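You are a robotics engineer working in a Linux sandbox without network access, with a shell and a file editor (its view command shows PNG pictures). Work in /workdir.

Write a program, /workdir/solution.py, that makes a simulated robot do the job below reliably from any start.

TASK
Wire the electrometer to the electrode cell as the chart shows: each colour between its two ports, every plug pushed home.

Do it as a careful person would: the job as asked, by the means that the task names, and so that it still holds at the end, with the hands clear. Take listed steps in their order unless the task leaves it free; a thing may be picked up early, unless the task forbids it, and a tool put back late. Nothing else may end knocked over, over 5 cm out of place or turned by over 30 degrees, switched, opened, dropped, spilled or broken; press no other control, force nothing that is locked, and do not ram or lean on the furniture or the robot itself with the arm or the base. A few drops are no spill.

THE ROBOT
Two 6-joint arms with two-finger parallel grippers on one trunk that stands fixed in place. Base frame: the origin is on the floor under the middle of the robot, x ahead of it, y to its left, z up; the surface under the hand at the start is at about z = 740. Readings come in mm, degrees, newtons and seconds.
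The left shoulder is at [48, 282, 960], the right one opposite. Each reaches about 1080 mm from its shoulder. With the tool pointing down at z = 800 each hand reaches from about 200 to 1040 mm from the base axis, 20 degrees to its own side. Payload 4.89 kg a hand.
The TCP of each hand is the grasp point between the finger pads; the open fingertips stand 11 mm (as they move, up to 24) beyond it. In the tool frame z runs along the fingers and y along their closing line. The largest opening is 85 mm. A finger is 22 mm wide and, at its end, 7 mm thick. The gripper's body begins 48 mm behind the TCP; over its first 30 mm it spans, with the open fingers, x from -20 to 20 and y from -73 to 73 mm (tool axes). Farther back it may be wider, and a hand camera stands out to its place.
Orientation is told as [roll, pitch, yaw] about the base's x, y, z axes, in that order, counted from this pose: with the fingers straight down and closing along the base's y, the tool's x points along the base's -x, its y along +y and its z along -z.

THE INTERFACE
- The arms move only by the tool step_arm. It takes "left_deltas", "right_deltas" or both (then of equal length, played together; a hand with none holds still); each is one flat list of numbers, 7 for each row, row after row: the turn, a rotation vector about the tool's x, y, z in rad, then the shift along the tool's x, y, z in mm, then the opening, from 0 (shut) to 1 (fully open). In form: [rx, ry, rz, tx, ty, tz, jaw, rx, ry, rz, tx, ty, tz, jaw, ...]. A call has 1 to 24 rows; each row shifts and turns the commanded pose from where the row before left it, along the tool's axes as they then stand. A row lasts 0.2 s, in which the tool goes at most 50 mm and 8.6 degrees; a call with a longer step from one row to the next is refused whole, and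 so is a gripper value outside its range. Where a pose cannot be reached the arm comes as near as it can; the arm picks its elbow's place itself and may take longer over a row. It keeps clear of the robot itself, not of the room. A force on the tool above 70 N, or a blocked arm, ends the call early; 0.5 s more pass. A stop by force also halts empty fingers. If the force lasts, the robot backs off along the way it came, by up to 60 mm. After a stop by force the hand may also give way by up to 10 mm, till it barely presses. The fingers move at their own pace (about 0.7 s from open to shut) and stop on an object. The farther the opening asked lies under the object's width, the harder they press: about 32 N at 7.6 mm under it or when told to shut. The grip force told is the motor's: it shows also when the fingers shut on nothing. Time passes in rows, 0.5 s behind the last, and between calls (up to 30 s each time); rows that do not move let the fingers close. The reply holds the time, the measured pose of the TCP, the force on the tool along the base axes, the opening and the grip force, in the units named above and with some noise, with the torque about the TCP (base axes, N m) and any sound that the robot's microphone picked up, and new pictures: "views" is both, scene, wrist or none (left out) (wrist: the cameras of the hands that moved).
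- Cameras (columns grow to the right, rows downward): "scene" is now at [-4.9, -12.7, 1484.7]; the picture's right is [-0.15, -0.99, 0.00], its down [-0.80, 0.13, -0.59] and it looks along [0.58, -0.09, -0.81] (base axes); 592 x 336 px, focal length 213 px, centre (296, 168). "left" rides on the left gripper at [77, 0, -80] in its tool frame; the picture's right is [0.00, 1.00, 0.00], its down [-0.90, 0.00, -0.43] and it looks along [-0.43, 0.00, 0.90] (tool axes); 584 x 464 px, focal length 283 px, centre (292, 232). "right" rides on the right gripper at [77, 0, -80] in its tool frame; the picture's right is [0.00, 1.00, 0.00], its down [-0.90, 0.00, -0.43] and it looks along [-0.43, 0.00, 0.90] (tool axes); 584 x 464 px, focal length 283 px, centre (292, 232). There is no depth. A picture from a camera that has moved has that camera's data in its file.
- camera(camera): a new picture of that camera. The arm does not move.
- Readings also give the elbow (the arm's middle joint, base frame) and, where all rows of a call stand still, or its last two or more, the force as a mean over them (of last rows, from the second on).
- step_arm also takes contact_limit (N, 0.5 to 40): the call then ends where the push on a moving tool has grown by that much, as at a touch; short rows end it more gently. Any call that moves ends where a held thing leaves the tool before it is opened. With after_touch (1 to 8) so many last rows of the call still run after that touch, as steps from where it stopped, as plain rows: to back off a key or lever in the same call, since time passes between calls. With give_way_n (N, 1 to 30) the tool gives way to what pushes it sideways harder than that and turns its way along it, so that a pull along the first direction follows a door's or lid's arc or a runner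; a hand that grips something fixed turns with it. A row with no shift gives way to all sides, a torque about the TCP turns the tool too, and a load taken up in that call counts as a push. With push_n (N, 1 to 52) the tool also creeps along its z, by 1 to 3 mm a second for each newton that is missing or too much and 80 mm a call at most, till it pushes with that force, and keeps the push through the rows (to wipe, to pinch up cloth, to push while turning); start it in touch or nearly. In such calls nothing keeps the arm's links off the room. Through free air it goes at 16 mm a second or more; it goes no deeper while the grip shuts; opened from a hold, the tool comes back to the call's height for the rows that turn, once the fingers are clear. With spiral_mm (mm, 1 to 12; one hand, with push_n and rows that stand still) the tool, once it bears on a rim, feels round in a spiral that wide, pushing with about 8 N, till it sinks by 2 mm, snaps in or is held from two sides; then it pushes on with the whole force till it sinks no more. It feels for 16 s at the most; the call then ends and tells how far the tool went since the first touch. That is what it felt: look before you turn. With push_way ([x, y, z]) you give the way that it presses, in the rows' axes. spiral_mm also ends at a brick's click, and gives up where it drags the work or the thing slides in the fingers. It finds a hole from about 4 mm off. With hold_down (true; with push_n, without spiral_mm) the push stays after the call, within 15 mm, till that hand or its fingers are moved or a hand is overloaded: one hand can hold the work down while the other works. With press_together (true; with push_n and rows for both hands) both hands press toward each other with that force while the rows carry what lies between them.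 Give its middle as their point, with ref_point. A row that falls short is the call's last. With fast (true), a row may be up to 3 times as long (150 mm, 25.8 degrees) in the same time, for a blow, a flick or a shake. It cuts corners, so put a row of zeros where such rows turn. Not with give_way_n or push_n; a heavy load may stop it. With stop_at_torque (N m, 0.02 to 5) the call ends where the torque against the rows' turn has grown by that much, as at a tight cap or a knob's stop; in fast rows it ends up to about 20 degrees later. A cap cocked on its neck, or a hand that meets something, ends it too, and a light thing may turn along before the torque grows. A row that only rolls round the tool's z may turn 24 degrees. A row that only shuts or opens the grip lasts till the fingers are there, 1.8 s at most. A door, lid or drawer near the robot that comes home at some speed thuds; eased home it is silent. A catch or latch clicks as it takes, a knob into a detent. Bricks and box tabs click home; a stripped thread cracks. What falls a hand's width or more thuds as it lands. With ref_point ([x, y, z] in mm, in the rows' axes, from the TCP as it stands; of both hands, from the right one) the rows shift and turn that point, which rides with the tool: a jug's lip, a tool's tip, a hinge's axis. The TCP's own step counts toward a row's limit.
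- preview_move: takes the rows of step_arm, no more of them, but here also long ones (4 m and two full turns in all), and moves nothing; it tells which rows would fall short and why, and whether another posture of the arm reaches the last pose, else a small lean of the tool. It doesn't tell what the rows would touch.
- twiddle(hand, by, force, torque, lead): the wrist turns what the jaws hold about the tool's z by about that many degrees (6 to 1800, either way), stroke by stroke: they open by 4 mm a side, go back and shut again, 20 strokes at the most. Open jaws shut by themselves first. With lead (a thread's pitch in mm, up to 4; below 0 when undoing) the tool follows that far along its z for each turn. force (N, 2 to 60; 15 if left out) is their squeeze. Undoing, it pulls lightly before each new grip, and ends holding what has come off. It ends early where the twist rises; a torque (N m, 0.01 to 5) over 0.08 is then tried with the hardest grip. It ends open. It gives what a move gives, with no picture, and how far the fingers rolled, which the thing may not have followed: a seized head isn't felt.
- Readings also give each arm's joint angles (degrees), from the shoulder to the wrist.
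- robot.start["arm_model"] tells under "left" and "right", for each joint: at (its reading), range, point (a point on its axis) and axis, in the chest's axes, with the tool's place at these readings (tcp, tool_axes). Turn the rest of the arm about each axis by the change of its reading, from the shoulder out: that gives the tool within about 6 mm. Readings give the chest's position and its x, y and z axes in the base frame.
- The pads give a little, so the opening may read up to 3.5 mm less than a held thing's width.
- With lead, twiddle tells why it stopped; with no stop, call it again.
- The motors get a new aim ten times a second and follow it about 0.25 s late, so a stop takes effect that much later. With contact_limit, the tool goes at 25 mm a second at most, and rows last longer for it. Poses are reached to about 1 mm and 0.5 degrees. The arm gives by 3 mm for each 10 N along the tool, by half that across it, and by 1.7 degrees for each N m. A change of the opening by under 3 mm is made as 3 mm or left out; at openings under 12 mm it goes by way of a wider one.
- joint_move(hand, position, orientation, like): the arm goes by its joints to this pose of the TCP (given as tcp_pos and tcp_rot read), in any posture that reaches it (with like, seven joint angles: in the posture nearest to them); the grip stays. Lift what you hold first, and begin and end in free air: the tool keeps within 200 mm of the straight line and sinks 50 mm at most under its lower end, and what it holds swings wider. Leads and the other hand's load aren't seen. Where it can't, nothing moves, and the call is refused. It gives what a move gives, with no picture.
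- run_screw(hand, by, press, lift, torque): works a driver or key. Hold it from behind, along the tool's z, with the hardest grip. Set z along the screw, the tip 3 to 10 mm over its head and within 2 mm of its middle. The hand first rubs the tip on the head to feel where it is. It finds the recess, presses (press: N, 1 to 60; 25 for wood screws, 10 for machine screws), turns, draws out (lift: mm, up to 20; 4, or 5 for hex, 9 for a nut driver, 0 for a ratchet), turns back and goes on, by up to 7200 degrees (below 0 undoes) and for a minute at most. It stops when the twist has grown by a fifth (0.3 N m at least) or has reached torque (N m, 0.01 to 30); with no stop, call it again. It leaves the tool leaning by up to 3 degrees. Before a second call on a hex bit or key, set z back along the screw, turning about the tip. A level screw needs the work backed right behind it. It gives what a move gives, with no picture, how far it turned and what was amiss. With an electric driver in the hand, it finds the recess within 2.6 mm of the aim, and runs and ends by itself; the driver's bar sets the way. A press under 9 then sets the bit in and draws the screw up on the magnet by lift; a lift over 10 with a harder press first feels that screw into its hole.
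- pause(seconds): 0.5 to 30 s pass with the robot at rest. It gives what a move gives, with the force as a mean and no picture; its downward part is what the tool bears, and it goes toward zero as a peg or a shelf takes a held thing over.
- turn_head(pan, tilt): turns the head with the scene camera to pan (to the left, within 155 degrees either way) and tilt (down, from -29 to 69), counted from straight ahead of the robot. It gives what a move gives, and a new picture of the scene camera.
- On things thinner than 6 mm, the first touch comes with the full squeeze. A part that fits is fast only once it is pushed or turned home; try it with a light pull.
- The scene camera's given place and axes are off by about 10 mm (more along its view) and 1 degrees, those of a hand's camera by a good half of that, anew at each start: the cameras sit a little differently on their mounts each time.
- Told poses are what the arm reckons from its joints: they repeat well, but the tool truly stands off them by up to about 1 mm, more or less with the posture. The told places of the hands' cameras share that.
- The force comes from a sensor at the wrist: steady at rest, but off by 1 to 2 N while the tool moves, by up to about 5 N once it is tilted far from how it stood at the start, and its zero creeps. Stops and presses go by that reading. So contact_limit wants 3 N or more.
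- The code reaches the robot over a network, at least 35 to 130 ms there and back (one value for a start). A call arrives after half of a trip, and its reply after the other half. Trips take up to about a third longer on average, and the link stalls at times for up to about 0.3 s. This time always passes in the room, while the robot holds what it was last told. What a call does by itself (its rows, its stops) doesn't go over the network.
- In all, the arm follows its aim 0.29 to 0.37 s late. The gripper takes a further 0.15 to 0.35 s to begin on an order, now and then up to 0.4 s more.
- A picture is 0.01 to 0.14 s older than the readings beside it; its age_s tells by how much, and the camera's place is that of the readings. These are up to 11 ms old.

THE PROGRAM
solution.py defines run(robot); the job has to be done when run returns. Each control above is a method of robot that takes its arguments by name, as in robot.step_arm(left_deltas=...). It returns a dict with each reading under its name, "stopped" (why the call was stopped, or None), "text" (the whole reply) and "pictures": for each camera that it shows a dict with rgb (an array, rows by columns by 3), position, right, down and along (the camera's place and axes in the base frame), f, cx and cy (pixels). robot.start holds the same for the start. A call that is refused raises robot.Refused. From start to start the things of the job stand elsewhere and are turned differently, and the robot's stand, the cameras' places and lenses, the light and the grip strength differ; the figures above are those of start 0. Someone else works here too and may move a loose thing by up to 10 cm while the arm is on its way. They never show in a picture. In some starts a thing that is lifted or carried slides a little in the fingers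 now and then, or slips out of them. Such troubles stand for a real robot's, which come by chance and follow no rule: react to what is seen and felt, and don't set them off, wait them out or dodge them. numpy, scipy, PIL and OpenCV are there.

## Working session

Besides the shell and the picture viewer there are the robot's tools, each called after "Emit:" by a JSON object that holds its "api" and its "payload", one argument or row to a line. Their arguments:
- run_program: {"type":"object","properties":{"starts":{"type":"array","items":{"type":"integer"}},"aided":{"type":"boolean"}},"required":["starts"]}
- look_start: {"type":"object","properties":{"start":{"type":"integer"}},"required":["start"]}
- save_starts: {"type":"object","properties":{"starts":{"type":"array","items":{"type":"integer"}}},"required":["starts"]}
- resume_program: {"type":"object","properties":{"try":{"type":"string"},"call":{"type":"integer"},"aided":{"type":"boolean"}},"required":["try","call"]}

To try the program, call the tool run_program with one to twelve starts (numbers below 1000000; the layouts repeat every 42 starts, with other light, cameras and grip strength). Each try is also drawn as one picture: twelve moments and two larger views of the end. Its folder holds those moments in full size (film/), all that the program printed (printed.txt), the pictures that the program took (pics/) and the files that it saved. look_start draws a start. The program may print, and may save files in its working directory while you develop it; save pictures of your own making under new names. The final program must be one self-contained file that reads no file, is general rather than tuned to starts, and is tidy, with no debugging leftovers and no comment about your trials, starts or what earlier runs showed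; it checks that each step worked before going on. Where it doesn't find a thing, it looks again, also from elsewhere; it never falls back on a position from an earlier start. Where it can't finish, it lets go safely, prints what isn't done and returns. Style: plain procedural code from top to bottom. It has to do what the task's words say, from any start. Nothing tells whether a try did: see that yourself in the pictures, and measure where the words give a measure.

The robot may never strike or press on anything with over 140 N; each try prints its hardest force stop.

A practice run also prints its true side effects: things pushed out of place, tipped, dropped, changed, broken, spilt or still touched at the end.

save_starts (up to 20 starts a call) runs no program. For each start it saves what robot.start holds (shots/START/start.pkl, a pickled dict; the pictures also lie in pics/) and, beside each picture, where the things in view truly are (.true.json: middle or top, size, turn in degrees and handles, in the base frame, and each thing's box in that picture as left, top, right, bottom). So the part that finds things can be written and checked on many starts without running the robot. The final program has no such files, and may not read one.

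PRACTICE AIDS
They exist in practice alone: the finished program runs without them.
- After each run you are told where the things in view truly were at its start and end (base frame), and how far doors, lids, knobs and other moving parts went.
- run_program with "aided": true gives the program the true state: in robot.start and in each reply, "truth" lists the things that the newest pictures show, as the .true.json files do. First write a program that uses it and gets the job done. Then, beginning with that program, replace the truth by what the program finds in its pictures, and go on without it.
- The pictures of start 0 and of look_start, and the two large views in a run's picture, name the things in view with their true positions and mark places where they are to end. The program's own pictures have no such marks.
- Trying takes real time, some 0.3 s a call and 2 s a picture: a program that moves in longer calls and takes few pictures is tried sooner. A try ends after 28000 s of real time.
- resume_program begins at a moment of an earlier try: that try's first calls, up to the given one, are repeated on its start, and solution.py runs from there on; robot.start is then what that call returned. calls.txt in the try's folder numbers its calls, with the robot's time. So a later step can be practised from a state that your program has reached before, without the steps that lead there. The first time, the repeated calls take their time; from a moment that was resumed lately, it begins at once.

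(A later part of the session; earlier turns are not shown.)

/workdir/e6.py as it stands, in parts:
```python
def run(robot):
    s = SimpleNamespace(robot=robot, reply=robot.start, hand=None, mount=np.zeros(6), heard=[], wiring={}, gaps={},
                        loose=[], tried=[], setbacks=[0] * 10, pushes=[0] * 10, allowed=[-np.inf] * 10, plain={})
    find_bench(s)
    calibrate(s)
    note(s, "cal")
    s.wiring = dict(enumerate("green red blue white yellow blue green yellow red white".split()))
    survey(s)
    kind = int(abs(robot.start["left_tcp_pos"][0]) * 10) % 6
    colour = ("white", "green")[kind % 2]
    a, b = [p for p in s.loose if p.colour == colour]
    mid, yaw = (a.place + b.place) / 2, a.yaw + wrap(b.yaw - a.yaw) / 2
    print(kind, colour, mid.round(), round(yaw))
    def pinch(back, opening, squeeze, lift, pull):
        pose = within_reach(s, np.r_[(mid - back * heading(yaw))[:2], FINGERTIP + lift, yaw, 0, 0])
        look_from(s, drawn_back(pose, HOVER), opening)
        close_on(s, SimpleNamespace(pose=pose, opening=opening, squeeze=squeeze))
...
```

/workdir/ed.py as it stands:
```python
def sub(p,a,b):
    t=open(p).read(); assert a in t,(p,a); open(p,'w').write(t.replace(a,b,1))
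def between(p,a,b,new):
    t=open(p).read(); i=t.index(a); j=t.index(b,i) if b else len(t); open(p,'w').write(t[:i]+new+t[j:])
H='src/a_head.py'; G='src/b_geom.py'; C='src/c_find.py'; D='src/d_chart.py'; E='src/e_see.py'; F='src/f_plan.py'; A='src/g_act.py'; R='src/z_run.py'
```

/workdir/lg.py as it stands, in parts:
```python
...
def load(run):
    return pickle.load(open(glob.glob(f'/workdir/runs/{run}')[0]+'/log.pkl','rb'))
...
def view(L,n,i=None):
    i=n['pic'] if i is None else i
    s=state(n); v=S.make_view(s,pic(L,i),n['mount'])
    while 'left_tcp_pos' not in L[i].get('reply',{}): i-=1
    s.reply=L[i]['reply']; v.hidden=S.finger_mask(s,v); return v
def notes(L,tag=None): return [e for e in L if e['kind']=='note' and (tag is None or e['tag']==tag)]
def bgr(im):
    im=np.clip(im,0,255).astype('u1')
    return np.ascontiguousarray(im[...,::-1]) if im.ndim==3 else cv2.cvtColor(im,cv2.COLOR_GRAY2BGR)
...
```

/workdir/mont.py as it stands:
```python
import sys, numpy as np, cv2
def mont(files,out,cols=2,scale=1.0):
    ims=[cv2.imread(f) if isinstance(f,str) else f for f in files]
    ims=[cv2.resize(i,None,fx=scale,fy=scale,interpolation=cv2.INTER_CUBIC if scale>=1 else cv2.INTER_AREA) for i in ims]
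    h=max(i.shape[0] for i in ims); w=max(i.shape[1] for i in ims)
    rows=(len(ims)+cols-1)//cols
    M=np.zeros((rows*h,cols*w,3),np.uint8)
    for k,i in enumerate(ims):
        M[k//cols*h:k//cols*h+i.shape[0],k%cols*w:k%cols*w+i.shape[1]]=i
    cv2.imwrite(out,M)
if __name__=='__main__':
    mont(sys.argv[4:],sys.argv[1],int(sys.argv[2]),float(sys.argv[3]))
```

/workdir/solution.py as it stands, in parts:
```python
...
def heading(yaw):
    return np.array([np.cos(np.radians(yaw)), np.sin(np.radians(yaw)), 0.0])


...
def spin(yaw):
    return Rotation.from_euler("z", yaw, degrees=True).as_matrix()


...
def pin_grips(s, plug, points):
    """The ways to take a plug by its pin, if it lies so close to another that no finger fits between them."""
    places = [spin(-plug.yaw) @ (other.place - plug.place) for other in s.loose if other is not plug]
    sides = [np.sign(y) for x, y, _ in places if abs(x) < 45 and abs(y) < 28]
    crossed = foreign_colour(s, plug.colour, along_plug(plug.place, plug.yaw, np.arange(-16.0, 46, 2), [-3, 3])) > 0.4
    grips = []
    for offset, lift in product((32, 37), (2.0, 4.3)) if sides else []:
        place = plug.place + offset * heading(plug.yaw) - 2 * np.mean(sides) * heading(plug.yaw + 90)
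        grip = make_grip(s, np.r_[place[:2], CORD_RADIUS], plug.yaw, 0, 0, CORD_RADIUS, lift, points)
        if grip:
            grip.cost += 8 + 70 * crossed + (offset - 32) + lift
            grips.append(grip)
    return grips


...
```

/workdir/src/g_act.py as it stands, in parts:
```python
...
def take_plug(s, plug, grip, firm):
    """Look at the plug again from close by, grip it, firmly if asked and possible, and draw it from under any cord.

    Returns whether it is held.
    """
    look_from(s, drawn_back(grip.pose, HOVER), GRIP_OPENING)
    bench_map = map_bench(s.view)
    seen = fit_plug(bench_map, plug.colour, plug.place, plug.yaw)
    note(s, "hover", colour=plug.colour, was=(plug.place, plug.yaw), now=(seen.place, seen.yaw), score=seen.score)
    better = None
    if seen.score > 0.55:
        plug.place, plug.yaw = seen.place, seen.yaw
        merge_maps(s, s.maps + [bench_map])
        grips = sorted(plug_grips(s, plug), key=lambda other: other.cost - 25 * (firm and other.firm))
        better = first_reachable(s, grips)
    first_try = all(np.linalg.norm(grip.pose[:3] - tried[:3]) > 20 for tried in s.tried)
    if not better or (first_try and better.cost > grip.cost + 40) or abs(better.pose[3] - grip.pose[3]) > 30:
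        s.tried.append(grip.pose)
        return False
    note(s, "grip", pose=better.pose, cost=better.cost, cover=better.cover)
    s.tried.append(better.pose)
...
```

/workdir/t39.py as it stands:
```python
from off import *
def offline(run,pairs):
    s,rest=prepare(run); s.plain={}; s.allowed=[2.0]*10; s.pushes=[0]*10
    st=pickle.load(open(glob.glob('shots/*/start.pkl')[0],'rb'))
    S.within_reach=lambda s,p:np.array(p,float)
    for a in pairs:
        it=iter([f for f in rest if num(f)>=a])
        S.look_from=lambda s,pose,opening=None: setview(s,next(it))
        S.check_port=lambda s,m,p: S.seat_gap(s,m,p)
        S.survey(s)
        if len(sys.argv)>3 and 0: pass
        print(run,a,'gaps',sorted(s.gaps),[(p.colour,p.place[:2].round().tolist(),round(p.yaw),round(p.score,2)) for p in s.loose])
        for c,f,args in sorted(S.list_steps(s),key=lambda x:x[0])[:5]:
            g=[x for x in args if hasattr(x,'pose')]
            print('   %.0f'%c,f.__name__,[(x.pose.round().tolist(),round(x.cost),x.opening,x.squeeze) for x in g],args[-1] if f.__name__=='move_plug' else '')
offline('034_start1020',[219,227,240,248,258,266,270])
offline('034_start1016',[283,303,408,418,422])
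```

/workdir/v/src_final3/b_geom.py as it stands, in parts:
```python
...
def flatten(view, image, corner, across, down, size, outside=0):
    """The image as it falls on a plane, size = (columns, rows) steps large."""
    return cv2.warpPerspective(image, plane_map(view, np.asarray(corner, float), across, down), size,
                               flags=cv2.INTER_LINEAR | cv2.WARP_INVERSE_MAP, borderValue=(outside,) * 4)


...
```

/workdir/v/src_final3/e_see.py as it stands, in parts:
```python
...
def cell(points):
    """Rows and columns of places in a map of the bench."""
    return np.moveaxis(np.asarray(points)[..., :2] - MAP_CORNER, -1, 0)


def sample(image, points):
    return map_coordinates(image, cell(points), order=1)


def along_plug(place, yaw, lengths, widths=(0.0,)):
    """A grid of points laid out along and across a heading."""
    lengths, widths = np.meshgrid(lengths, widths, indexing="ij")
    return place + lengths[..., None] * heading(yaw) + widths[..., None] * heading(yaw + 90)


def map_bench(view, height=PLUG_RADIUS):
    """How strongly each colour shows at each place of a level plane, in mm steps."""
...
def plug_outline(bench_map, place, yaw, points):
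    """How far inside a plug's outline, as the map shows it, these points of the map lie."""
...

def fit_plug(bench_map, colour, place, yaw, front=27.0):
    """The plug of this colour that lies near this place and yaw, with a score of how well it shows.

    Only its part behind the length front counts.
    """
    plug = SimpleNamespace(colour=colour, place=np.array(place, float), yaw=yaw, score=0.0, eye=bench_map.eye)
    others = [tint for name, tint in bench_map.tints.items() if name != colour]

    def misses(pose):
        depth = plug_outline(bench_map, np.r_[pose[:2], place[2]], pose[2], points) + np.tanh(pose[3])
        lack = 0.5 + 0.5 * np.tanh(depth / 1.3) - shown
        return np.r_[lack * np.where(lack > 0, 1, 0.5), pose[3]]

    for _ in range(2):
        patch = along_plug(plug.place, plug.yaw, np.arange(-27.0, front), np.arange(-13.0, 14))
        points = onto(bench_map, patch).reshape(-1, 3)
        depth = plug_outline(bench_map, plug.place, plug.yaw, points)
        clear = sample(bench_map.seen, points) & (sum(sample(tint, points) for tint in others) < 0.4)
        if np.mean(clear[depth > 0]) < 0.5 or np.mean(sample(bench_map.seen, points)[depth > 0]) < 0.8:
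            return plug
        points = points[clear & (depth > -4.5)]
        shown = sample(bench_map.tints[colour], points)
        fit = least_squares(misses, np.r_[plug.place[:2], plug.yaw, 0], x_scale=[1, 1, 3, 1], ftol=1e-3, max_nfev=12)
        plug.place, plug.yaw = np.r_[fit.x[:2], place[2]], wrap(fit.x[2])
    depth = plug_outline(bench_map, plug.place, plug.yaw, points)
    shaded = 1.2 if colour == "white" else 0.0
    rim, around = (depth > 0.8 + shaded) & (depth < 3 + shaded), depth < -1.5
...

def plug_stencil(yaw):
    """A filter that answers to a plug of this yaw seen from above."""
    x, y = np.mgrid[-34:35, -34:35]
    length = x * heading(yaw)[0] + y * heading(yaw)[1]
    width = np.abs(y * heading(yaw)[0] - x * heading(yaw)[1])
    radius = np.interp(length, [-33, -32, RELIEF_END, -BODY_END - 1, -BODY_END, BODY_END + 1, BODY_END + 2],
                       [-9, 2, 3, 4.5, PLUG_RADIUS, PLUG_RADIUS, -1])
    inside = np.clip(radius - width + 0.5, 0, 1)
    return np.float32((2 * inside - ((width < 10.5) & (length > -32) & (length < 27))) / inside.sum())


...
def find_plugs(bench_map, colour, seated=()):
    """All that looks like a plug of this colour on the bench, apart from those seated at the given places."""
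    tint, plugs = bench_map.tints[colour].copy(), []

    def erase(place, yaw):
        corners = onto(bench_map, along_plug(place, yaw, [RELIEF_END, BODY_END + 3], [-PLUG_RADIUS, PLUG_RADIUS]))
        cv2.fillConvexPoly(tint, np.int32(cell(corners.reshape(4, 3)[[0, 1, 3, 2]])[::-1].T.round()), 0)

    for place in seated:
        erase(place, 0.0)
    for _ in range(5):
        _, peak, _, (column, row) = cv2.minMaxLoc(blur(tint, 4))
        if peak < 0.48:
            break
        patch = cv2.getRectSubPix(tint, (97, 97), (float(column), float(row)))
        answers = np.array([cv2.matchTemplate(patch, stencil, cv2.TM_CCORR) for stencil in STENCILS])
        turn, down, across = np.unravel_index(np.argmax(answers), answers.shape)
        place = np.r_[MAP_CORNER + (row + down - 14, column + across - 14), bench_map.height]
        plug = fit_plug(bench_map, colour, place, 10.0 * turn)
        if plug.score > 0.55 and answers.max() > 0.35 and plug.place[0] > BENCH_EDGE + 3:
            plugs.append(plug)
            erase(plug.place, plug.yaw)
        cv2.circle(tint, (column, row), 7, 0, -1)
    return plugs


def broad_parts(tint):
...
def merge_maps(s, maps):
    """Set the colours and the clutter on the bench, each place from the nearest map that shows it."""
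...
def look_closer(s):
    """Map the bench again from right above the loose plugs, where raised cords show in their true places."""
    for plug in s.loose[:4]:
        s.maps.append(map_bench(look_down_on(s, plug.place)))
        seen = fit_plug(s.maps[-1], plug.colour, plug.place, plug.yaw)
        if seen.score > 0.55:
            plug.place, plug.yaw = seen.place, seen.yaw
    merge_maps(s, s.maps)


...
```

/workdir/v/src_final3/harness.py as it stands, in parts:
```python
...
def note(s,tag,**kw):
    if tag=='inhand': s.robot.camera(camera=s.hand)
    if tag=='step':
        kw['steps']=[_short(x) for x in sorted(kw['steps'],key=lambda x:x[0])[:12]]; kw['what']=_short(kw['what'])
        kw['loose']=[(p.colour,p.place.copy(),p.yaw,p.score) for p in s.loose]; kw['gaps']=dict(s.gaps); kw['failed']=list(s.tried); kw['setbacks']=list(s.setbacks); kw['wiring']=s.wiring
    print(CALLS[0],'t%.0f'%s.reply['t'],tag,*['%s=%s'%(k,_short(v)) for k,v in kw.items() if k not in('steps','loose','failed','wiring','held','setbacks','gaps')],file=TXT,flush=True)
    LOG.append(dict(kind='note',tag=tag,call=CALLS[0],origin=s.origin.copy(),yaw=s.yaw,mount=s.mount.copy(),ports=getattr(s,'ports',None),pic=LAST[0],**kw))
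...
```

Emit:
{"api": "run_program", "payload": {
  "starts": [1016,1020,1018,1022,1025,1026,1012,1008],
  "aided": true
}}

```text
start 1016: the program ran to its end; ended at 135 s after 34 calls; force stops 0; side effects: none; picture: runs/035_start1016/film.png
truly, at the start (base frame, mm): red test lead middle [771.0, 219.0, 743.0]; red plug middle [648.0, 115.0, 746.0], turned -57.0 degrees; red plug middle [626.0, 146.0, 746.0], turned 133.0 degrees; white test lead middle [491.0, -190.0, 743.0]; white plug middle [580.0, -54.0, 746.0], turned 131.0 degrees; white plug middle [607.0, -77.0, 746.0], turned 16.0 degrees; blue test lead middle [751.0, 147.0, 743.0]; blue plug middle [844.0, 277.0, 746.0], turned 129.0 degrees; blue plug middle [878.0, 252.0, 746.0], turned -40.0 degrees; green test lead middle [398.0, -83.0, 743.0]; green plug middle [510.0, 33.0, 746.0], turned 120.0 degrees; green plug middle [533.0, 6.0, 746.0], turned 5.0 degrees; yellow test lead middle [829.0, 121.0, 743.0]; yellow plug middle [726.0, -3.0, 746.0], turned 151.0 degrees; yellow plug middle [701.0, 23.0, 746.0], turned 141.0 degrees
truly, at the end (base frame, mm): red test lead middle [771.0, 219.0, 743.0]; red plug middle [648.0, 115.0, 746.0], turned -57.0 degrees; red plug middle [626.0, 146.0, 746.0], turned 133.0 degrees; white test lead middle [444.0, -223.0, 743.0]; white plug middle [557.0, -102.0, 747.0], turned 134.0 degrees; white plug middle [508.0, -82.0, 746.0], turned -29.0 degrees; blue test lead middle [751.0, 147.0, 743.0]; blue plug middle [844.0, 277.0, 746.0], turned 129.0 degrees; blue plug middle [878.0, 252.0, 746.0], turned -40.0 degrees; green test lead middle [398.0, -83.0, 743.0]; green plug middle [510.0, 33.0, 746.0], turned 120.0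 degrees; green plug middle [533.0, 6.0, 746.0], turned 5.0 degrees; yellow test lead middle [829.0, 121.0, 743.0]; yellow plug middle [726.0, -3.0, 746.0], turned 151.0 degrees; yellow plug middle [701.0, 23.0, 746.0], turned 141.0 degrees; dial thermometer middle [1000.0, 271.0, 791.0], turned -135.0 degrees
2 white [ -73. -101.    6.] 95
[([-73.0, -152.0], 94), ([-60.0, -151.0], 94)] []
move_plug 35 [(12.0, 0.0, 12)] None
[([-121.0, -173.0], 104), ([-72.0, -153.0], 93)] []
move_plug 7 [(21.0, 5.0, 1)] 9
real 132 cpu 13

start 1020: the program ran to its end; ended at 230 s after 41 calls; force stops 0; side effects: none; picture: runs/035_start1020/film.png
truly, at the start (base frame, mm): red test lead middle [414.0, 680.0, 743.0]; red plug middle [432.0, 520.0, 746.0], turned -8.0 degrees; red plug middle [396.0, 520.0, 746.0], turned -168.0 degrees; white test lead middle [547.0, 241.0, 743.0]; white plug middle [495.0, 394.0, 746.0], turned -174.0 degrees; white plug middle [530.0, 401.0, 746.0], turned 53.0 degrees; blue test lead middle [429.0, 596.0, 743.0]; blue plug middle [420.0, 757.0, 746.0], turned 161.0 degrees; blue plug middle [456.0, 755.0, 746.0], turned 6.0 degrees; green test lead middle [339.0, 270.0, 710.0]; green plug middle [381.0, 418.0, 747.0], turned -26.0 degrees; green plug middle [414.0, 398.0, 747.0], turned -31.0 degrees; yellow test lead middle [527.0, 696.0, 743.0]; yellow plug middle [555.0, 537.0, 746.0], turned -162.0 degrees; yellow plug middle [519.0, 534.0, 746.0], turned -170.0 degrees
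truly, at the end (base frame, mm): red test lead middle [414.0, 680.0, 743.0]; red plug middle [432.0, 520.0, 746.0], turned -8.0 degrees; red plug middle [396.0, 520.0, 746.0], turned -168.0 degrees; white test lead middle [548.0, 239.0, 743.0]; white plug middle [498.0, 390.0, 746.0], turned -176.0 degrees; white plug middle [530.0, 401.0, 746.0], turned 97.0 degrees; blue test lead middle [429.0, 596.0, 743.0]; blue plug middle [420.0, 757.0, 746.0], turned 161.0 degrees; blue plug middle [456.0, 755.0, 746.0], turned 6.0 degrees; green test lead middle [315.0, 365.0, 703.0]; green plug middle [453.0, 330.0, 747.0], turned 77.0 degrees; green plug middle [457.0, 413.0, 747.0], turned 115.0 degrees; yellow test lead middle [527.0, 696.0, 743.0]; yellow plug middle [555.0, 537.0, 746.0], turned -162.0 degrees; yellow plug middle [519.0, 534.0, 746.0], turned -170.0 degrees; dial thermometer middle [566.0, 899.0, 791.0], turned -90.0 degrees
5 green [-195.  -66.    6.] 62
[([-199.0, -70.0], 55), ([-210.0, -57.0], 63)] []
move_plug 30 [(12.0, 0.0, 10)] None
[([-157.0, -72.0], 33), ([-168.0, -67.0], 63)] []
move_plug 37 [(12.0, 0.0, 17)] None
[([-94.0, -38.0], 21), ([-116.0, -4.0], 46)] []
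move_plug 40 [(21.0, 5.0, 11)] None
[([-141.0, -141.0], -14), ([-137.0, -60.0], 25)] []
move_plug 37 [(21.0, 5.0, 1)] 0
real 227 cpu 22

start 1018: the program ran to its end; ended at 165 s after 32 calls; force stops 0; side effects: none; picture: runs/035_start1018/film.png
truly, at the start (base frame, mm): red test lead middle [826.0, 320.0, 743.0]; red plug middle [719.0, 202.0, 746.0], turned -55.0 degrees; red plug middle [696.0, 229.0, 746.0], turned 136.0 degrees; white test lead middle [563.0, -77.0, 743.0]; white plug middle [665.0, 51.0, 746.0], turned 134.0 degrees; white plug middle [686.0, 24.0, 746.0], turned 139.0 degrees; blue test lead middle [788.0, 186.0, 743.0]; blue plug middle [888.0, 312.0, 746.0], turned 115.0 degrees; blue plug middle [916.0, 286.0, 747.0], turned 166.0 degrees; green test lead middle [479.0, -150.0, 745.0]; green plug middle [548.0, -1.0, 746.0], turned 147.0 degrees; green plug middle [575.0, -24.0, 746.0], turned -27.0 degrees; yellow test lead middle [861.0, 198.0, 743.0]; yellow plug middle [774.0, 60.0, 746.0], turned -176.0 degrees; yellow plug middle [749.0, 85.0, 746.0], turned 134.0 degrees
truly, at the end (base frame, mm): red test lead middle [826.0, 320.0, 743.0]; red plug middle [719.0, 202.0, 746.0], turned -55.0 degrees; red plug middle [696.0, 229.0, 746.0], turned 136.0 degrees; white test lead middle [541.0, -82.0, 744.0]; white plug middle [646.0, 48.0, 747.0], turned -45.0 degrees; white plug middle [669.0, 7.0, 747.0], turned 133.0 degrees; blue test lead middle [788.0, 186.0, 743.0]; blue plug middle [888.0, 312.0, 746.0], turned 115.0 degrees; blue plug middle [916.0, 286.0, 747.0], turned 166.0 degrees; green test lead middle [543.0, -141.0, 745.0]; green plug middle [523.0, -4.0, 747.0], turned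 27.0 degrees; green plug middle [586.0, 24.0, 747.0], turned -86.0 degrees; yellow test lead middle [861.0, 198.0, 743.0]; yellow plug middle [774.0, 60.0, 746.0], turned -176.0 degrees; yellow plug middle [749.0, 85.0, 746.0], turned 134.0 degrees; dial thermometer middle [1035.0, 307.0, 791.0], turned -135.0 degrees
3 green [-133. -137.    6.] 105
[([-129.0, -185.0], 107)] []
pull_cord 72 [(12.0, 0.0, 2)] 100
[([-164.0, -156.0], 159), ([-140.0, -93.0], 126)] []
move_plug 13 [(21.0, 5.0, 1)] 0
real 174 cpu 13

start 1022: the program ran to its end; ended at 133 s after 24 calls; force stops 0; side effects: none; picture: runs/035_start1022/film.png
truly, at the start (base frame, mm): red test lead middle [379.0, 778.0, 743.0]; red plug middle [416.0, 621.0, 746.0], turned -1.0 degrees; red plug middle [380.0, 617.0, 746.0], turned -164.0 degrees; white test lead middle [449.0, 220.0, 744.0]; white plug middle [506.0, 371.0, 746.0], turned 159.0 degrees; white plug middle [541.0, 353.0, 746.0], turned 150.0 degrees; blue test lead middle [479.0, 638.0, 743.0]; blue plug middle [454.0, 797.0, 746.0], turned 164.0 degrees; blue plug middle [490.0, 799.0, 746.0], turned 6.0 degrees; green test lead middle [420.0, 254.0, 744.0]; green plug middle [398.0, 414.0, 746.0], turned 3.0 degrees; green plug middle [434.0, 416.0, 746.0], turned 3.0 degrees; yellow test lead middle [518.0, 762.0, 744.0]; yellow plug middle [557.0, 613.0, 746.0], turned -177.0 degrees; yellow plug middle [521.0, 615.0, 746.0], turned 179.0 degrees
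truly, at the end (base frame, mm): red test lead middle [379.0, 778.0, 743.0]; red plug middle [416.0, 621.0, 746.0], turned -1.0 degrees; red plug middle [380.0, 617.0, 746.0], turned -164.0 degrees; white test lead middle [451.0, 221.0, 744.0]; white plug middle [510.0, 372.0, 746.0], turned 158.0 degrees; white plug middle [541.0, 353.0, 747.0], turned 148.0 degrees; blue test lead middle [479.0, 638.0, 743.0]; blue plug middle [454.0, 797.0, 746.0], turned 164.0 degrees; blue plug middle [490.0, 799.0, 746.0], turned 6.0 degrees; green test lead middle [448.0, 270.0, 745.0]; green plug middle [412.0, 412.0, 747.0], turned 164.0 degrees; green plug middle [466.0, 443.0, 747.0], turned -174.0 degrees; yellow test lead middle [518.0, 762.0, 744.0]; yellow plug middle [557.0, 613.0, 746.0], turned -177.0 degrees; yellow plug middle [521.0, 615.0, 746.0], turned 179.0 degrees; dial thermometer middle [566.0, 899.0, 791.0], turned -90.0 degrees
5 green [-173.  -60.    6.] 92
[([-167.0, -60.0], 98)] []
pull_cord 43 [(12.0, 0.0, 8)] 35
[([-178.0, -63.0], 78), ([-123.0, -32.0], 98)] []
move_plug 15 [(21.0, 5.0, 1)] 0
real 138 cpu 13

start 1025: the program ran to its end; ended at 168 s after 32 calls; force stops 0; side effects: none; picture: runs/035_start1025/film.png
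truly, at the start (base frame, mm): red test lead middle [748.0, 371.0, 743.0]; red plug middle [645.0, 245.0, 746.0], turned -54.0 degrees; red plug middle [623.0, 273.0, 746.0], turned 134.0 degrees; white test lead middle [464.0, -63.0, 743.0]; white plug middle [580.0, 48.0, 746.0], turned 121.0 degrees; white plug middle [602.0, 20.0, 746.0], turned -12.0 degrees; blue test lead middle [698.0, 251.0, 743.0]; blue plug middle [806.0, 371.0, 746.0], turned 114.0 degrees; blue plug middle [830.0, 344.0, 746.0], turned -37.0 degrees; green test lead middle [350.0, -24.0, 743.0]; green plug middle [468.0, 86.0, 746.0], turned 121.0 degrees; green plug middle [489.0, 57.0, 746.0], turned -28.0 degrees; yellow test lead middle [782.0, 241.0, 743.0]; yellow plug middle [683.0, 112.0, 746.0], turned 155.0 degrees; yellow plug middle [657.0, 137.0, 746.0], turned 144.0 degrees
truly, at the end (base frame, mm): red test lead middle [748.0, 371.0, 743.0]; red plug middle [645.0, 245.0, 746.0], turned -54.0 degrees; red plug middle [623.0, 273.0, 746.0], turned 134.0 degrees; white test lead middle [468.0, -69.0, 743.0]; white plug middle [580.0, 48.0, 746.0], turned 111.0 degrees; white plug middle [602.0, 20.0, 746.0], turned -49.0 degrees; blue test lead middle [698.0, 251.0, 743.0]; blue plug middle [806.0, 371.0, 746.0], turned 114.0 degrees; blue plug middle [830.0, 344.0, 746.0], turned -37.0 degrees; green test lead middle [426.0, -13.0, 744.0]; green plug middle [457.0, 132.0, 747.0], turned -7.0 degrees; green plug middle [516.0, 126.0, 747.0], turned -154.0 degrees; yellow test lead middle [782.0, 241.0, 743.0]; yellow plug middle [683.0, 112.0, 746.0], turned 155.0 degrees; yellow plug middle [657.0, 137.0, 746.0], turned 144.0 degrees; dial thermometer middle [965.0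, 378.0, 791.0], turned -135.0 degrees
3 green [-152. -136.    6.] 82
[([-155.0, -187.0], 87)] []
pull_cord 72 [(12.0, 0.0, 2)] 100
[([-207.0, -108.0], 133), ([-163.0, -71.0], 109)] []
move_plug 4 [(21.0, 5.0, 1)] 0
real 165 cpu 15

start 1026: the program ran to its end; ended at 124 s after 25 calls; force stops 0; side effects: none; picture: runs/035_start1026/film.png
truly, at the start (base frame, mm): red test lead middle [393.0, 791.0, 743.0]; red plug middle [411.0, 631.0, 746.0], turned -8.0 degrees; red plug middle [375.0, 631.0, 746.0], turned -169.0 degrees; white test lead middle [535.0, 208.0, 743.0]; white plug middle [498.0, 358.0, 746.0], turned -161.0 degrees; white plug middle [531.0, 372.0, 746.0], turned 36.0 degrees; blue test lead middle [476.0, 639.0, 743.0]; blue plug middle [455.0, 799.0, 746.0], turned 166.0 degrees; blue plug middle [491.0, 800.0, 746.0], turned 10.0 degrees; green test lead middle [443.0, 243.0, 743.0]; green plug middle [394.0, 397.0, 746.0], turned -175.0 degrees; green plug middle [429.0, 404.0, 746.0], turned 52.0 degrees; yellow test lead middle [540.0, 670.0, 743.0]; yellow plug middle [556.0, 509.0, 746.0], turned -167.0 degrees; yellow plug middle [520.0, 510.0, 746.0], turned -174.0 degrees; air filter middle [480.0, 933.0, 760.0], turned -90.0 degrees
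truly, at the end (base frame, mm): red test lead middle [393.0, 791.0, 743.0]; red plug middle [411.0, 631.0, 746.0], turned -8.0 degrees; red plug middle [375.0, 631.0, 746.0], turned -169.0 degrees; white test lead middle [535.0, 208.0, 743.0]; white plug middle [497.0, 358.0, 747.0], turned -163.0 degrees; white plug middle [531.0, 372.0, 746.0], turned 37.0 degrees; blue test lead middle [476.0, 639.0, 743.0]; blue plug middle [455.0, 799.0, 746.0], turned 166.0 degrees; blue plug middle [491.0, 800.0, 746.0], turned 10.0 degrees; green test lead middle [464.0, 260.0, 743.0]; green plug middle [402.0, 405.0, 747.0], turned 11.0 degrees; green plug middle [481.0, 430.0, 746.0], turned 1.0 degrees; yellow test lead middle [540.0, 670.0, 743.0]; yellow plug middle [556.0, 509.0, 746.0], turned -167.0 degrees; yellow plug middle [520.0, 510.0, 746.0], turned -174.0 degrees; dial thermometer middle [565.0, 899.0, 791.0], turned -90.0 degrees
5 green [-178.  -74.    6.] 101
[([-172.0, -74.0], 108), ([-180.0, -78.0], 92)] []
move_plug 37 [(12.0, 0.0, 17)] None
[([-187.0, -70.0], 99), ([-109.0, -45.0], 90)] []
move_plug 28 [(21.0, 5.0, 1)] 0
real 122 cpu 14

start 1012: the program ran to its end; ended at 132 s after 30 calls; force stops 0; side effects: none; picture: runs/035_start1012/film.png
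truly, at the start (base frame, mm): red test lead middle [415.0, 681.0, 743.0]; red plug middle [425.0, 520.0, 746.0], turned -12.0 degrees; red plug middle [389.0, 521.0, 746.0], turned -169.0 degrees; white test lead middle [497.0, 280.0, 743.0]; white plug middle [507.0, 445.0, 746.0], turned 171.0 degrees; white plug middle [538.0, 430.0, 746.0], turned 155.0 degrees; blue test lead middle [477.0, 646.0, 743.0]; blue plug middle [456.0, 804.0, 746.0], turned 179.0 degrees; blue plug middle [491.0, 808.0, 746.0], turned 9.0 degrees; green test lead middle [424.0, 233.0, 744.0]; green plug middle [381.0, 387.0, 746.0], turned -158.0 degrees; green plug middle [422.0, 393.0, 746.0], turned -171.0 degrees; yellow test lead middle [551.0, 698.0, 743.0]; yellow plug middle [556.0, 536.0, 746.0], turned -166.0 degrees; yellow plug middle [520.0, 539.0, 746.0], turned -176.0 degrees
truly, at the end (base frame, mm): red test lead middle [415.0, 681.0, 743.0]; red plug middle [425.0, 520.0, 746.0], turned -12.0 degrees; red plug middle [389.0, 521.0, 746.0], turned -169.0 degrees; white test lead middle [497.0, 280.0, 743.0]; white plug middle [507.0, 445.0, 747.0], turned 102.0 degrees; white plug middle [538.0, 430.0, 746.0], turned 151.0 degrees; blue test lead middle [477.0, 646.0, 743.0]; blue plug middle [456.0, 804.0, 746.0], turned 179.0 degrees; blue plug middle [491.0, 808.0, 746.0], turned 9.0 degrees; green test lead middle [450.0, 195.0, 746.0]; green plug middle [460.0, 355.0, 746.0], turned -172.0 degrees; green plug middle [423.0, 350.0, 747.0], turned 16.0 degrees; yellow test lead middle [551.0, 698.0, 743.0]; yellow plug middle [556.0, 536.0, 746.0], turned -166.0 degrees; yellow plug middle [520.0, 539.0, 746.0], turned -176.0 degrees; dial thermometer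 middle [566.0, 899.0, 791.0], turned -90.0 degrees
3 green [-187.  -85.    6.] 101
[([-170.0, -135.0], 98), ([-184.0, -136.0], 106)] []
move_plug 30 [(12.0, 0.0, 10)] None
[([-129.0, -120.0], 88), ([-166.0, -125.0], 107)] []
move_plug 16 [(21.0, 5.0, 5)] 0
real 131 cpu 14

start 1008: the program ran to its end; ended at 78 s after 23 calls; force stops 0; side effects: none; picture: runs/035_start1008/film.png
truly, at the start (base frame, mm): red test lead middle [680.0, 165.0, 744.0]; red plug middle [542.0, 86.0, 746.0], turned -62.0 degrees; red plug middle [527.0, 113.0, 746.0], turned -89.0 degrees; white test lead middle [450.0, -215.0, 743.0]; white plug middle [523.0, -71.0, 746.0], turned 136.0 degrees; white plug middle [553.0, -91.0, 746.0], turned -18.0 degrees; blue test lead middle [692.0, 164.0, 744.0]; blue plug middle [792.0, 295.0, 746.0], turned 22.0 degrees; blue plug middle [819.0, 260.0, 747.0], turned 143.0 degrees; green test lead middle [367.0, -151.0, 743.0]; green plug middle [429.0, -2.0, 746.0], turned 140.0 degrees; green plug middle [460.0, -19.0, 746.0], turned 28.0 degrees; yellow test lead middle [810.0, 157.0, 743.0]; yellow plug middle [692.0, 46.0, 746.0], turned 151.0 degrees; yellow plug middle [671.0, 75.0, 746.0], turned 137.0 degrees
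truly, at the end (base frame, mm): red test lead middle [680.0, 165.0, 744.0]; red plug middle [542.0, 86.0, 746.0], turned -62.0 degrees; red plug middle [527.0, 113.0, 746.0], turned -89.0 degrees; white test lead middle [450.0, -215.0, 743.0]; white plug middle [523.0, -71.0, 746.0], turned 136.0 degrees; white plug middle [553.0, -91.0, 746.0], turned -18.0 degrees; blue test lead middle [692.0, 164.0, 744.0]; blue plug middle [792.0, 295.0, 746.0], turned 22.0 degrees; blue plug middle [819.0, 260.0, 747.0], turned 143.0 degrees; green test lead middle [367.0, -151.0, 743.0]; green plug middle [429.0, -2.0, 746.0], turned 140.0 degrees; green plug middle [460.0, -19.0, 746.0], turned 28.0 degrees; yellow test lead middle [810.0, 157.0, 743.0]; yellow plug middle [692.0, 46.0, 746.0], turned 151.0 degrees; yellow plug middle [671.0, 75.0, 746.0], turned 137.0 degrees; dial thermometer middle [929.0, 271.0, 791.0], turned -135.0 degrees
0 white [ -51. -101.    6.] 101
[([-68.0, -105.0], 101), ([-33.0, -97.0], 102)] []
move_plug 18 [(21.0, 5.0, 1)] 9
real 79 cpu 11
```

```bash
cd /workdir && cat > t40.py <<'E'
from lg import *
tiles=[]
for run in ['035_start1016','035_start1020','035_start1018','035_start1022','035_start1025','035_start1026','035_start1012']:
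    L=load(run); sv=notes(L,'survey')[2:4]; st=notes(L,'step')[0]
    colour=open(f'runs/{run}/printed.txt').read().split()[1]
    c=[p for p in st['loose'] if p[0]==colour][0][1]
    n=min(sv,key=lambda n:abs(view(L,n).eye[1]-c[1])); v=view(L,n); m=S.map_bench(v)
    k=3; corner=np.r_[c[:2]-55,6.5]
    im=bgr(S.flatten(v,v.rgb,corner,S.Y/k,S.X/k,(110*k,110*k)))
    r,cc=S.cell(corner).round().astype(int); t=bgr(255*cv2.resize(cv2.getRectSubPix(m.tints[colour],(110,110),(float(cc+54.5),float(r+54.5))),None,fx=k,fy=k))
    found=S.find_plugs(m,colour)
    print(run,[(p.place[:2].round().tolist(),round(p.yaw),round(p.score,2)) for p in found])
    for p in found:
        q=S.along_plug(p.place,p.yaw,[-16,16],[-6.5,6.5]).reshape(4,3)[[0,1,3,2]]
        cv2.polylines(t,[np.int32((q[:,:2]-corner[:2])[:,::-1]*k)],True,(0,0,255),1)
    tiles.append(np.vstack([im,t]))
cv2.imwrite('v/a.png',cv2.resize(np.hstack(tiles),None,fx=0.72,fy=0.72,interpolation=cv2.INTER_AREA))
E
python3 t40.py
```

```text
035_start1016 [([-60.0, -151.0], 94, np.float64(0.78)), ([-73.0, -152.0], 94, np.float64(0.81))]
035_start1020 [([-210.0, -57.0], 63, np.float64(0.78)), ([-199.0, -70.0], 55, np.float64(0.81)), ([-236.0, -117.0], 66, np.float64(0.64))]
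035_start1018 [([-129.0, -185.0], 107, np.float64(0.77)), ([-120.0, -186.0], 116, np.float64(0.67))]
035_start1022 [([-174.0, -61.0], 83, np.float64(0.68)), ([-167.0, -60.0], 98, np.float64(0.74))]
035_start1025 [([-162.0, -186.0], 74, np.float64(0.72)), ([-155.0, -187.0], 87, np.float64(0.76))]
035_start1026 [([-180.0, -75.0], 94, np.float64(0.71)), ([-172.0, -74.0], 108, np.float64(0.75))]
035_start1012 [([-170.0, -135.0], 98, np.float64(0.78)), ([-184.0, -136.0], 106, np.float64(0.78)), ([-167.0, -187.0], 102, np.float64(0.74)), ([-155.0, -265.0], -84, np.float64(0.65))]
```

View /workdir/v/a.png

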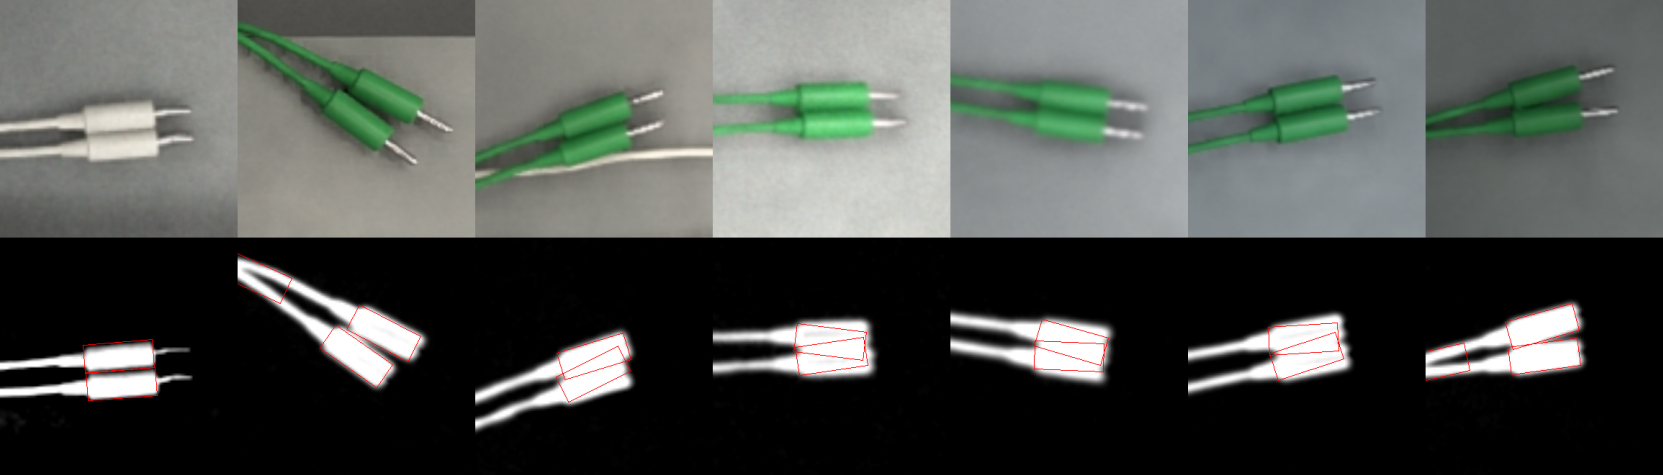

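```bash
cd /workdir && python3 - <<'E'
from ed import *
sub(E,'''def fit_plug(bench_map, colour, place, yaw, front=27.0):
    """The plug of this colour that lies near this place and yaw, with a score of how well it shows.

    Only its part behind the length front counts.
''','''def fit_plug(bench_map, colour, place, yaw, front=27.0, twins=()):
    """The plug of this colour that lies near this place and yaw, with a score of how well it shows.

    Only its part behind the length front counts, and nothing that belongs to the twins.
''')
sub(E,'''        if np.mean(clear[depth > 0]) < 0.5 or''','''        for twin in twins:
            clear &= plug_outline(bench_map, twin.place, twin.yaw, points) < -1
        if np.mean(clear[depth > 0]) < (0.35 if twins else 0.5) or''')
sub(E,'''        if np.mean(clear[depth > 0]) < (0.35 if twins else 0.5) or np.mean(sample(bench_map.seen, points)[depth > 0]) < 0.8:
''','''        in_view = np.mean(sample(bench_map.seen, points)[depth > 0])
        if np.mean(clear[depth > 0]) < (0.35 if twins else 0.5) or in_view < 0.8:
''')
sub(E,'''def plug_stencil(yaw):''','''def twins_beside(plug, plugs):
    return [other for other in plugs
            if other is not plug and other.colour == plug.colour and np.linalg.norm(other.place - plug.place) < 28]


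def refit(bench_map, plug, plugs):
    """Correct one of the plugs by this map; returns whether it shows there."""
    seen = fit_plug(bench_map, plug.colour, plug.place, plug.yaw, twins=twins_beside(plug, plugs))
    if seen.score > 0.55:
        plug.place, plug.yaw, plug.score = seen.place, seen.yaw, seen.score
    return seen.score > 0.55


def plug_stencil(yaw):''')
sub(E,'''        cv2.circle(tint, (column, row), 7, 0, -1)
    return plugs''','''        cv2.circle(tint, (column, row), 7, 0, -1)
    for plug in 2 * [plug for plug in plugs if twins_beside(plug, plugs)]:
        refit(bench_map, plug, plugs)
    return plugs''')
sub(E,'''        seen = fit_plug(s.maps[-1], plug.colour, plug.place, plug.yaw)
        if seen.score > 0.55:
            plug.place, plug.yaw = seen.place, seen.yaw
''','''        refit(s.maps[-1], plug, s.loose)
''')
between(A,'''    seen = fit_plug(bench_map, plug.colour''','''        merge_maps(s, s.maps + [bench_map])''','''    better = None
    if refit(bench_map, plug, s.loose):
        note(s, "hover", colour=plug.colour, now=(plug.place, plug.yaw), score=plug.score)
''')
E
python3 final.py; python3 t40.py; python3 t39.py | grep gaps
```

```text
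unused top: set()
attrs never read: set()
1489 lines; longest 120 ; over 120: 0
035_start1016 [([-60.0, -151.0], 94, np.float64(0.95)), ([-73.0, -152.0], 94, np.float64(0.93))]
035_start1020 [([-210.0, -57.0], 62, np.float64(0.93)), ([-199.0, -70.0], 55, np.float64(0.94)), ([-236.0, -117.0], 66, np.float64(0.64))]
035_start1018 [([-130.0, -185.0], 109, np.float64(0.95)), ([-117.0, -185.0], 108, np.float64(0.94))]
035_start1022 [([-177.0, -61.0], 92, np.float64(0.93)), ([-165.0, -59.0], 92, np.float64(0.92))]
035_start1025 [([-164.0, -185.0], 82, np.float64(0.92)), ([-152.0, -187.0], 81, np.float64(0.91))]
035_start1026 [([-183.0, -75.0], 101, np.float64(0.94)), ([-170.0, -73.0], 101, np.float64(0.94))]
035_start1012 [([-170.0, -135.0], 98, np.float64(0.95)), ([-184.0, -136.0], 106, np.float64(0.95)), ([-167.0, -187.0], 102, np.float64(0.74)), ([-155.0, -265.0], -84, np.float64(0.65))]
034_start1020 219 gaps [0, 1, 2, 5, 6, 8, 9] [('yellow', [-85.0, 124.0], -77, np.float64(0.87)), ('yellow', [-65.0, 133.0], -82, np.float64(0.81)), ('white', [-104.0, -23.0], 75, np.float64(0.93))]
034_start1020 227 gaps [0, 1, 2, 5, 6, 8, 9] [('yellow', [-93.0, 157.0], -79, np.float64(0.95)), ('yellow', [-87.0, 193.0], -51, np.float64(0.84)), ('white', [-104.0, -23.0], 75, np.float64(0.92))]
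034_start1020 240 gaps [0, 1, 2, 3, 5, 6, 8, 9] [('yellow', [-93.0, 157.0], -79, np.float64(0.95)), ('yellow', [-87.0, 193.0], -51, np.float64(0.82))]
034_start1020 248 gaps [0, 1, 2, 3, 5, 6, 8, 9] [('yellow', [-118.0, 154.0], -76, np.float64(0.96)), ('yellow', [-108.0, 168.0], -56, np.float64(0.88))]
034_start1020 258 gaps [0, 1, 2, 3, 5, 6, 8, 9] [('yellow', [-188.0, 149.0], -73, np.float64(0.92)), ('yellow', [-202.0, 138.0], -88, np.float64(0.96))]
034_start1020 266 gaps [0, 1, 2, 3, 5, 6, 8, 9] [('yellow', [-206.0, 179.0], -36, np.float64(0.94)), ('yellow', [-207.0, 197.0], -37, np.float64(0.92))]
034_start1020 270 gaps [0, 3, 5] [('green', [-4.0, -125.0], 0, np.float64(0.9)), ('blue', [-3.0, 164.0], 1, np.float64(0.91)), ('yellow', [-207.0, 197.0], -37, np.float64(0.93)), ('yellow', [-205.0, 179.0], -36, np.float64(0.95))]
034_start1016 283 gaps [0, 1, 2, 5, 6, 8, 9] [('yellow', [-57.0, 26.0], -41, np.float64(0.94)), ('yellow', [-93.0, 101.0], -112, np.float64(0.74)), ('white', [-192.0, 138.0], 55, np.float64(0.98))]
034_start1016 303 gaps [0, 1, 2, 5, 6, 8, 9] [('yellow', [-140.0, 191.0], -58, np.float64(0.78)), ('yellow', [-207.0, 267.0], -35, np.float64(0.76)), ('white', [-164.0, 172.0], 73, np.float64(0.97))]
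034_start1016 408 gaps [0, 1, 2, 3, 5, 6, 8, 9] [('yellow', [-136.0, 186.0], -59, np.float64(0.88)), ('yellow', [-110.0, 180.0], -37, np.float64(0.85))]
034_start1016 418 gaps [0, 1, 2, 3, 5, 6, 8, 9] [('yellow', [-162.0, 243.0], -32, np.float64(0.92)), ('yellow', [-190.0, 246.0], -55, np.float64(0.85))]
034_start1016 422 gaps [0, 1, 2, 3, 5, 6] [('yellow', [-189.0, 244.0], -53, np.float64(0.89)), ('yellow', [-161.0, 242.0], -32, np.float64(0.97))]
```

View /workdir/v/a.png

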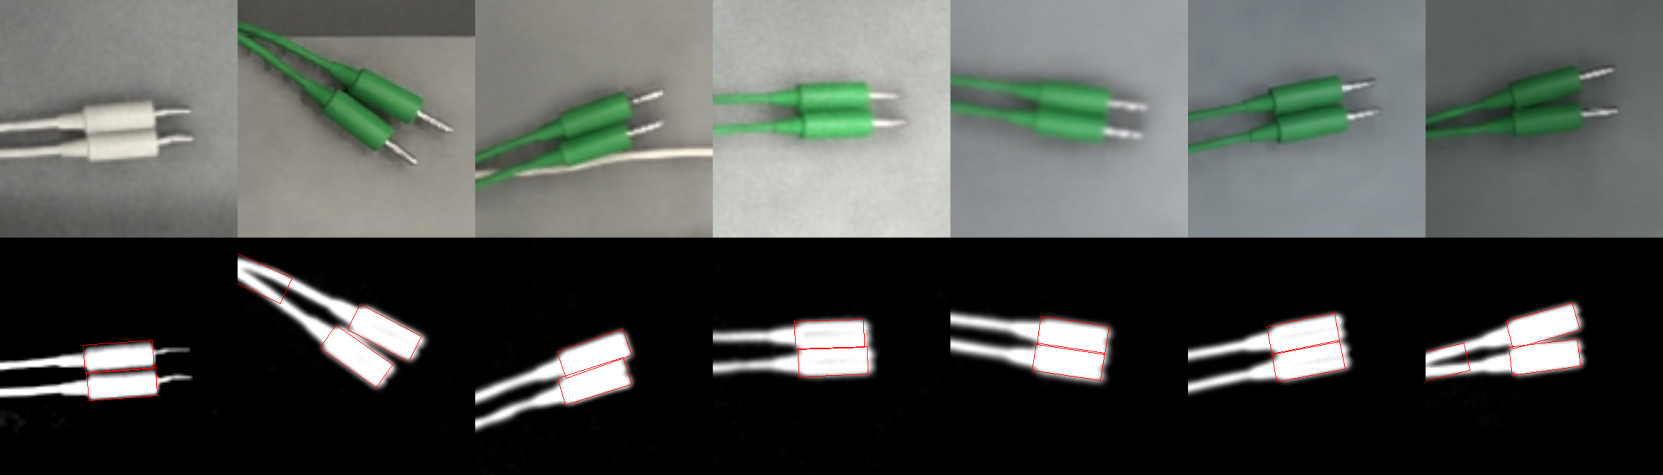

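```bash
cd /workdir && python3 - <<'E'
from ed import *
between(E,'def twins_beside(plug, plugs):','def refit(','''def lies_beside(plug, other, along, across):
    """Whether the other plug lies to a side of this one, within these distances."""
    x, y, _ = spin(-plug.yaw) @ (other.place - plug.place)
    return abs(x) < along and 4 < abs(y) < across


def twins_beside(plug, plugs):
    return [other for other in plugs if other.colour == plug.colour and lies_beside(plug, other, 28, 24)]


''')
sub(F,'''    places = [spin(-plug.yaw) @ (other.place - plug.place) for other in s.loose if other is not plug]
    sides = [np.sign(y) for x, y, _ in places if abs(x) < 45 and abs(y) < 28]
''','''    left = heading(plug.yaw + 90)
    sides = [np.sign((other.place - plug.place) @ left) for other in s.loose if lies_beside(plug, other, 45, 28)]
''')
sub(F,'''- 2 * np.mean(sides) * heading(plug.yaw + 90)''','''- 2 * np.mean(sides) * left''')
E
python3 final.py; python3 t40.py; python3 t39.py | grep -A2 "gaps" | cut -c1-220 | sed 's/np.float64//g' | tail -24; sed -i 's/kind = int(abs(robot.start\["left_tcp_pos"\]\[0\]) \* 10) % 6/kind = 2 + int(abs(robot.start["left_tcp_pos"][0]) * 10) % 4/' e6.py; cat src/[a-g]_*.py src/z_run.py e6.py src/harness.py > solution.py
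```

```text
unused top: set()
attrs never read: set()
1494 lines; longest 120 ; over 120: 0
035_start1016 [([-60.0, -151.0], 94, np.float64(0.95)), ([-73.0, -152.0], 94, np.float64(0.93))]
035_start1020 [([-210.0, -57.0], 62, np.float64(0.93)), ([-199.0, -70.0], 55, np.float64(0.94)), ([-236.0, -117.0], 66, np.float64(0.64))]
035_start1018 [([-130.0, -185.0], 109, np.float64(0.95)), ([-117.0, -185.0], 108, np.float64(0.94))]
035_start1022 [([-177.0, -61.0], 92, np.float64(0.93)), ([-165.0, -59.0], 92, np.float64(0.92))]
035_start1025 [([-164.0, -185.0], 82, np.float64(0.92)), ([-152.0, -187.0], 81, np.float64(0.91))]
035_start1026 [([-183.0, -75.0], 101, np.float64(0.94)), ([-170.0, -73.0], 101, np.float64(0.94))]
035_start1012 [([-170.0, -135.0], 98, np.float64(0.95)), ([-184.0, -136.0], 106, np.float64(0.95)), ([-167.0, -187.0], 102, np.float64(0.74)), ([-155.0, -265.0], -84, np.float64(0.65))]
   30 move_plug [([-181.0, 159.0, 26.0, -36.0, 0.0, 0.0], 10, 12.0, 0.0)] None
034_start1020 270 gaps [0, 3, 5] [('green', [-4.0, -125.0], 0, (0.9)), ('blue', [-3.0, 164.0], 1, (0.91)), ('yellow', [-207.0, 197.0], -37, (0.93)), ('yellow', [-205.0, 179.0], -36, np.float
   -4 move_plug [([-17.0, -125.0, 25.0, 0.0, 8.0, 0.0], 3, 21.0, 5.0)] 6
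   7 move_plug [([-17.0, -125.0, 25.0, 0.0, 8.0, 0.0], 3, 21.0, 5.0)] None
--
034_start1016 283 gaps [0, 1, 2, 5, 6, 8, 9] [('yellow', [-57.0, 26.0], -41, (0.94)), ('yellow', [-93.0, 101.0], -112, (0.74)), ('white', [-192.0, 138.0], 55, (0.98))]
   29 move_plug [([-197.0, 131.0, 25.0, 55.0, 8.0, 0.0], 1, 21.0, 5.0)] 3
   32 move_plug [([-61.0, 30.0, 28.0, -41.0, 0.0, 0.0], 9, 21.0, 5.0)] None
--
034_start1016 303 gaps [0, 1, 2, 5, 6, 8, 9] [('yellow', [-140.0, 191.0], -58, (0.87)), ('yellow', [-110.0, 179.0], -38, (0.69)), ('white', [-164.0, 172.0], 73, (0.97))]
   16 move_plug [([-167.0, 163.0, 25.0, 73.0, 8.0, 0.0], 1, 21.0, 5.0)] 3
   94 pull_cord [([-167.0, 225.0, 23.0, 312.0, 0.0, 0.0], 35, 22.0, 0.0)] 
--
034_start1016 408 gaps [0, 1, 2, 3, 5, 6, 8, 9] [('yellow', [-136.0, 186.0], -59, (0.88)), ('yellow', [-110.0, 180.0], -37, (0.85))]
   80 move_plug [([-106.0, 176.0, 28.0, -37.0, 0.0, 0.0], 36, 21.0, 5.0)] None
   93 pull_cord [([-160.0, 218.0, 23.0, 313.0, 0.0, 0.0], 34, 22.0, 0.0)] 
--
034_start1016 418 gaps [0, 1, 2, 3, 5, 6, 8, 9] [('yellow', [-162.0, 243.0], -32, (0.92)), ('yellow', [-190.0, 246.0], -55, (0.85))]
   30 move_plug [([-134.0, 228.0, 26.0, -32.0, 0.0, 0.0], 10, 12.0, 0.0)] None
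   43 move_plug [([-170.0, 215.0, 28.0, -55.0, 0.0, 0.0], 23, 12.0, 0.0)] None
--
034_start1016 422 gaps [0, 1, 2, 3, 5, 6] [('yellow', [-189.0, 244.0], -53, (0.89)), ('yellow', [-161.0, 242.0], -32, (0.97))]
   35 move_plug [([-129.0, 225.0, 26.0, -32.0, 0.0, 0.0], 15, 12.0, 0.0)] None
   96 pull_cord [([-146.0, -50.0, 23.0, 635.0, 0.0, 0.0], 26, 12.0, 0.0)] 
```

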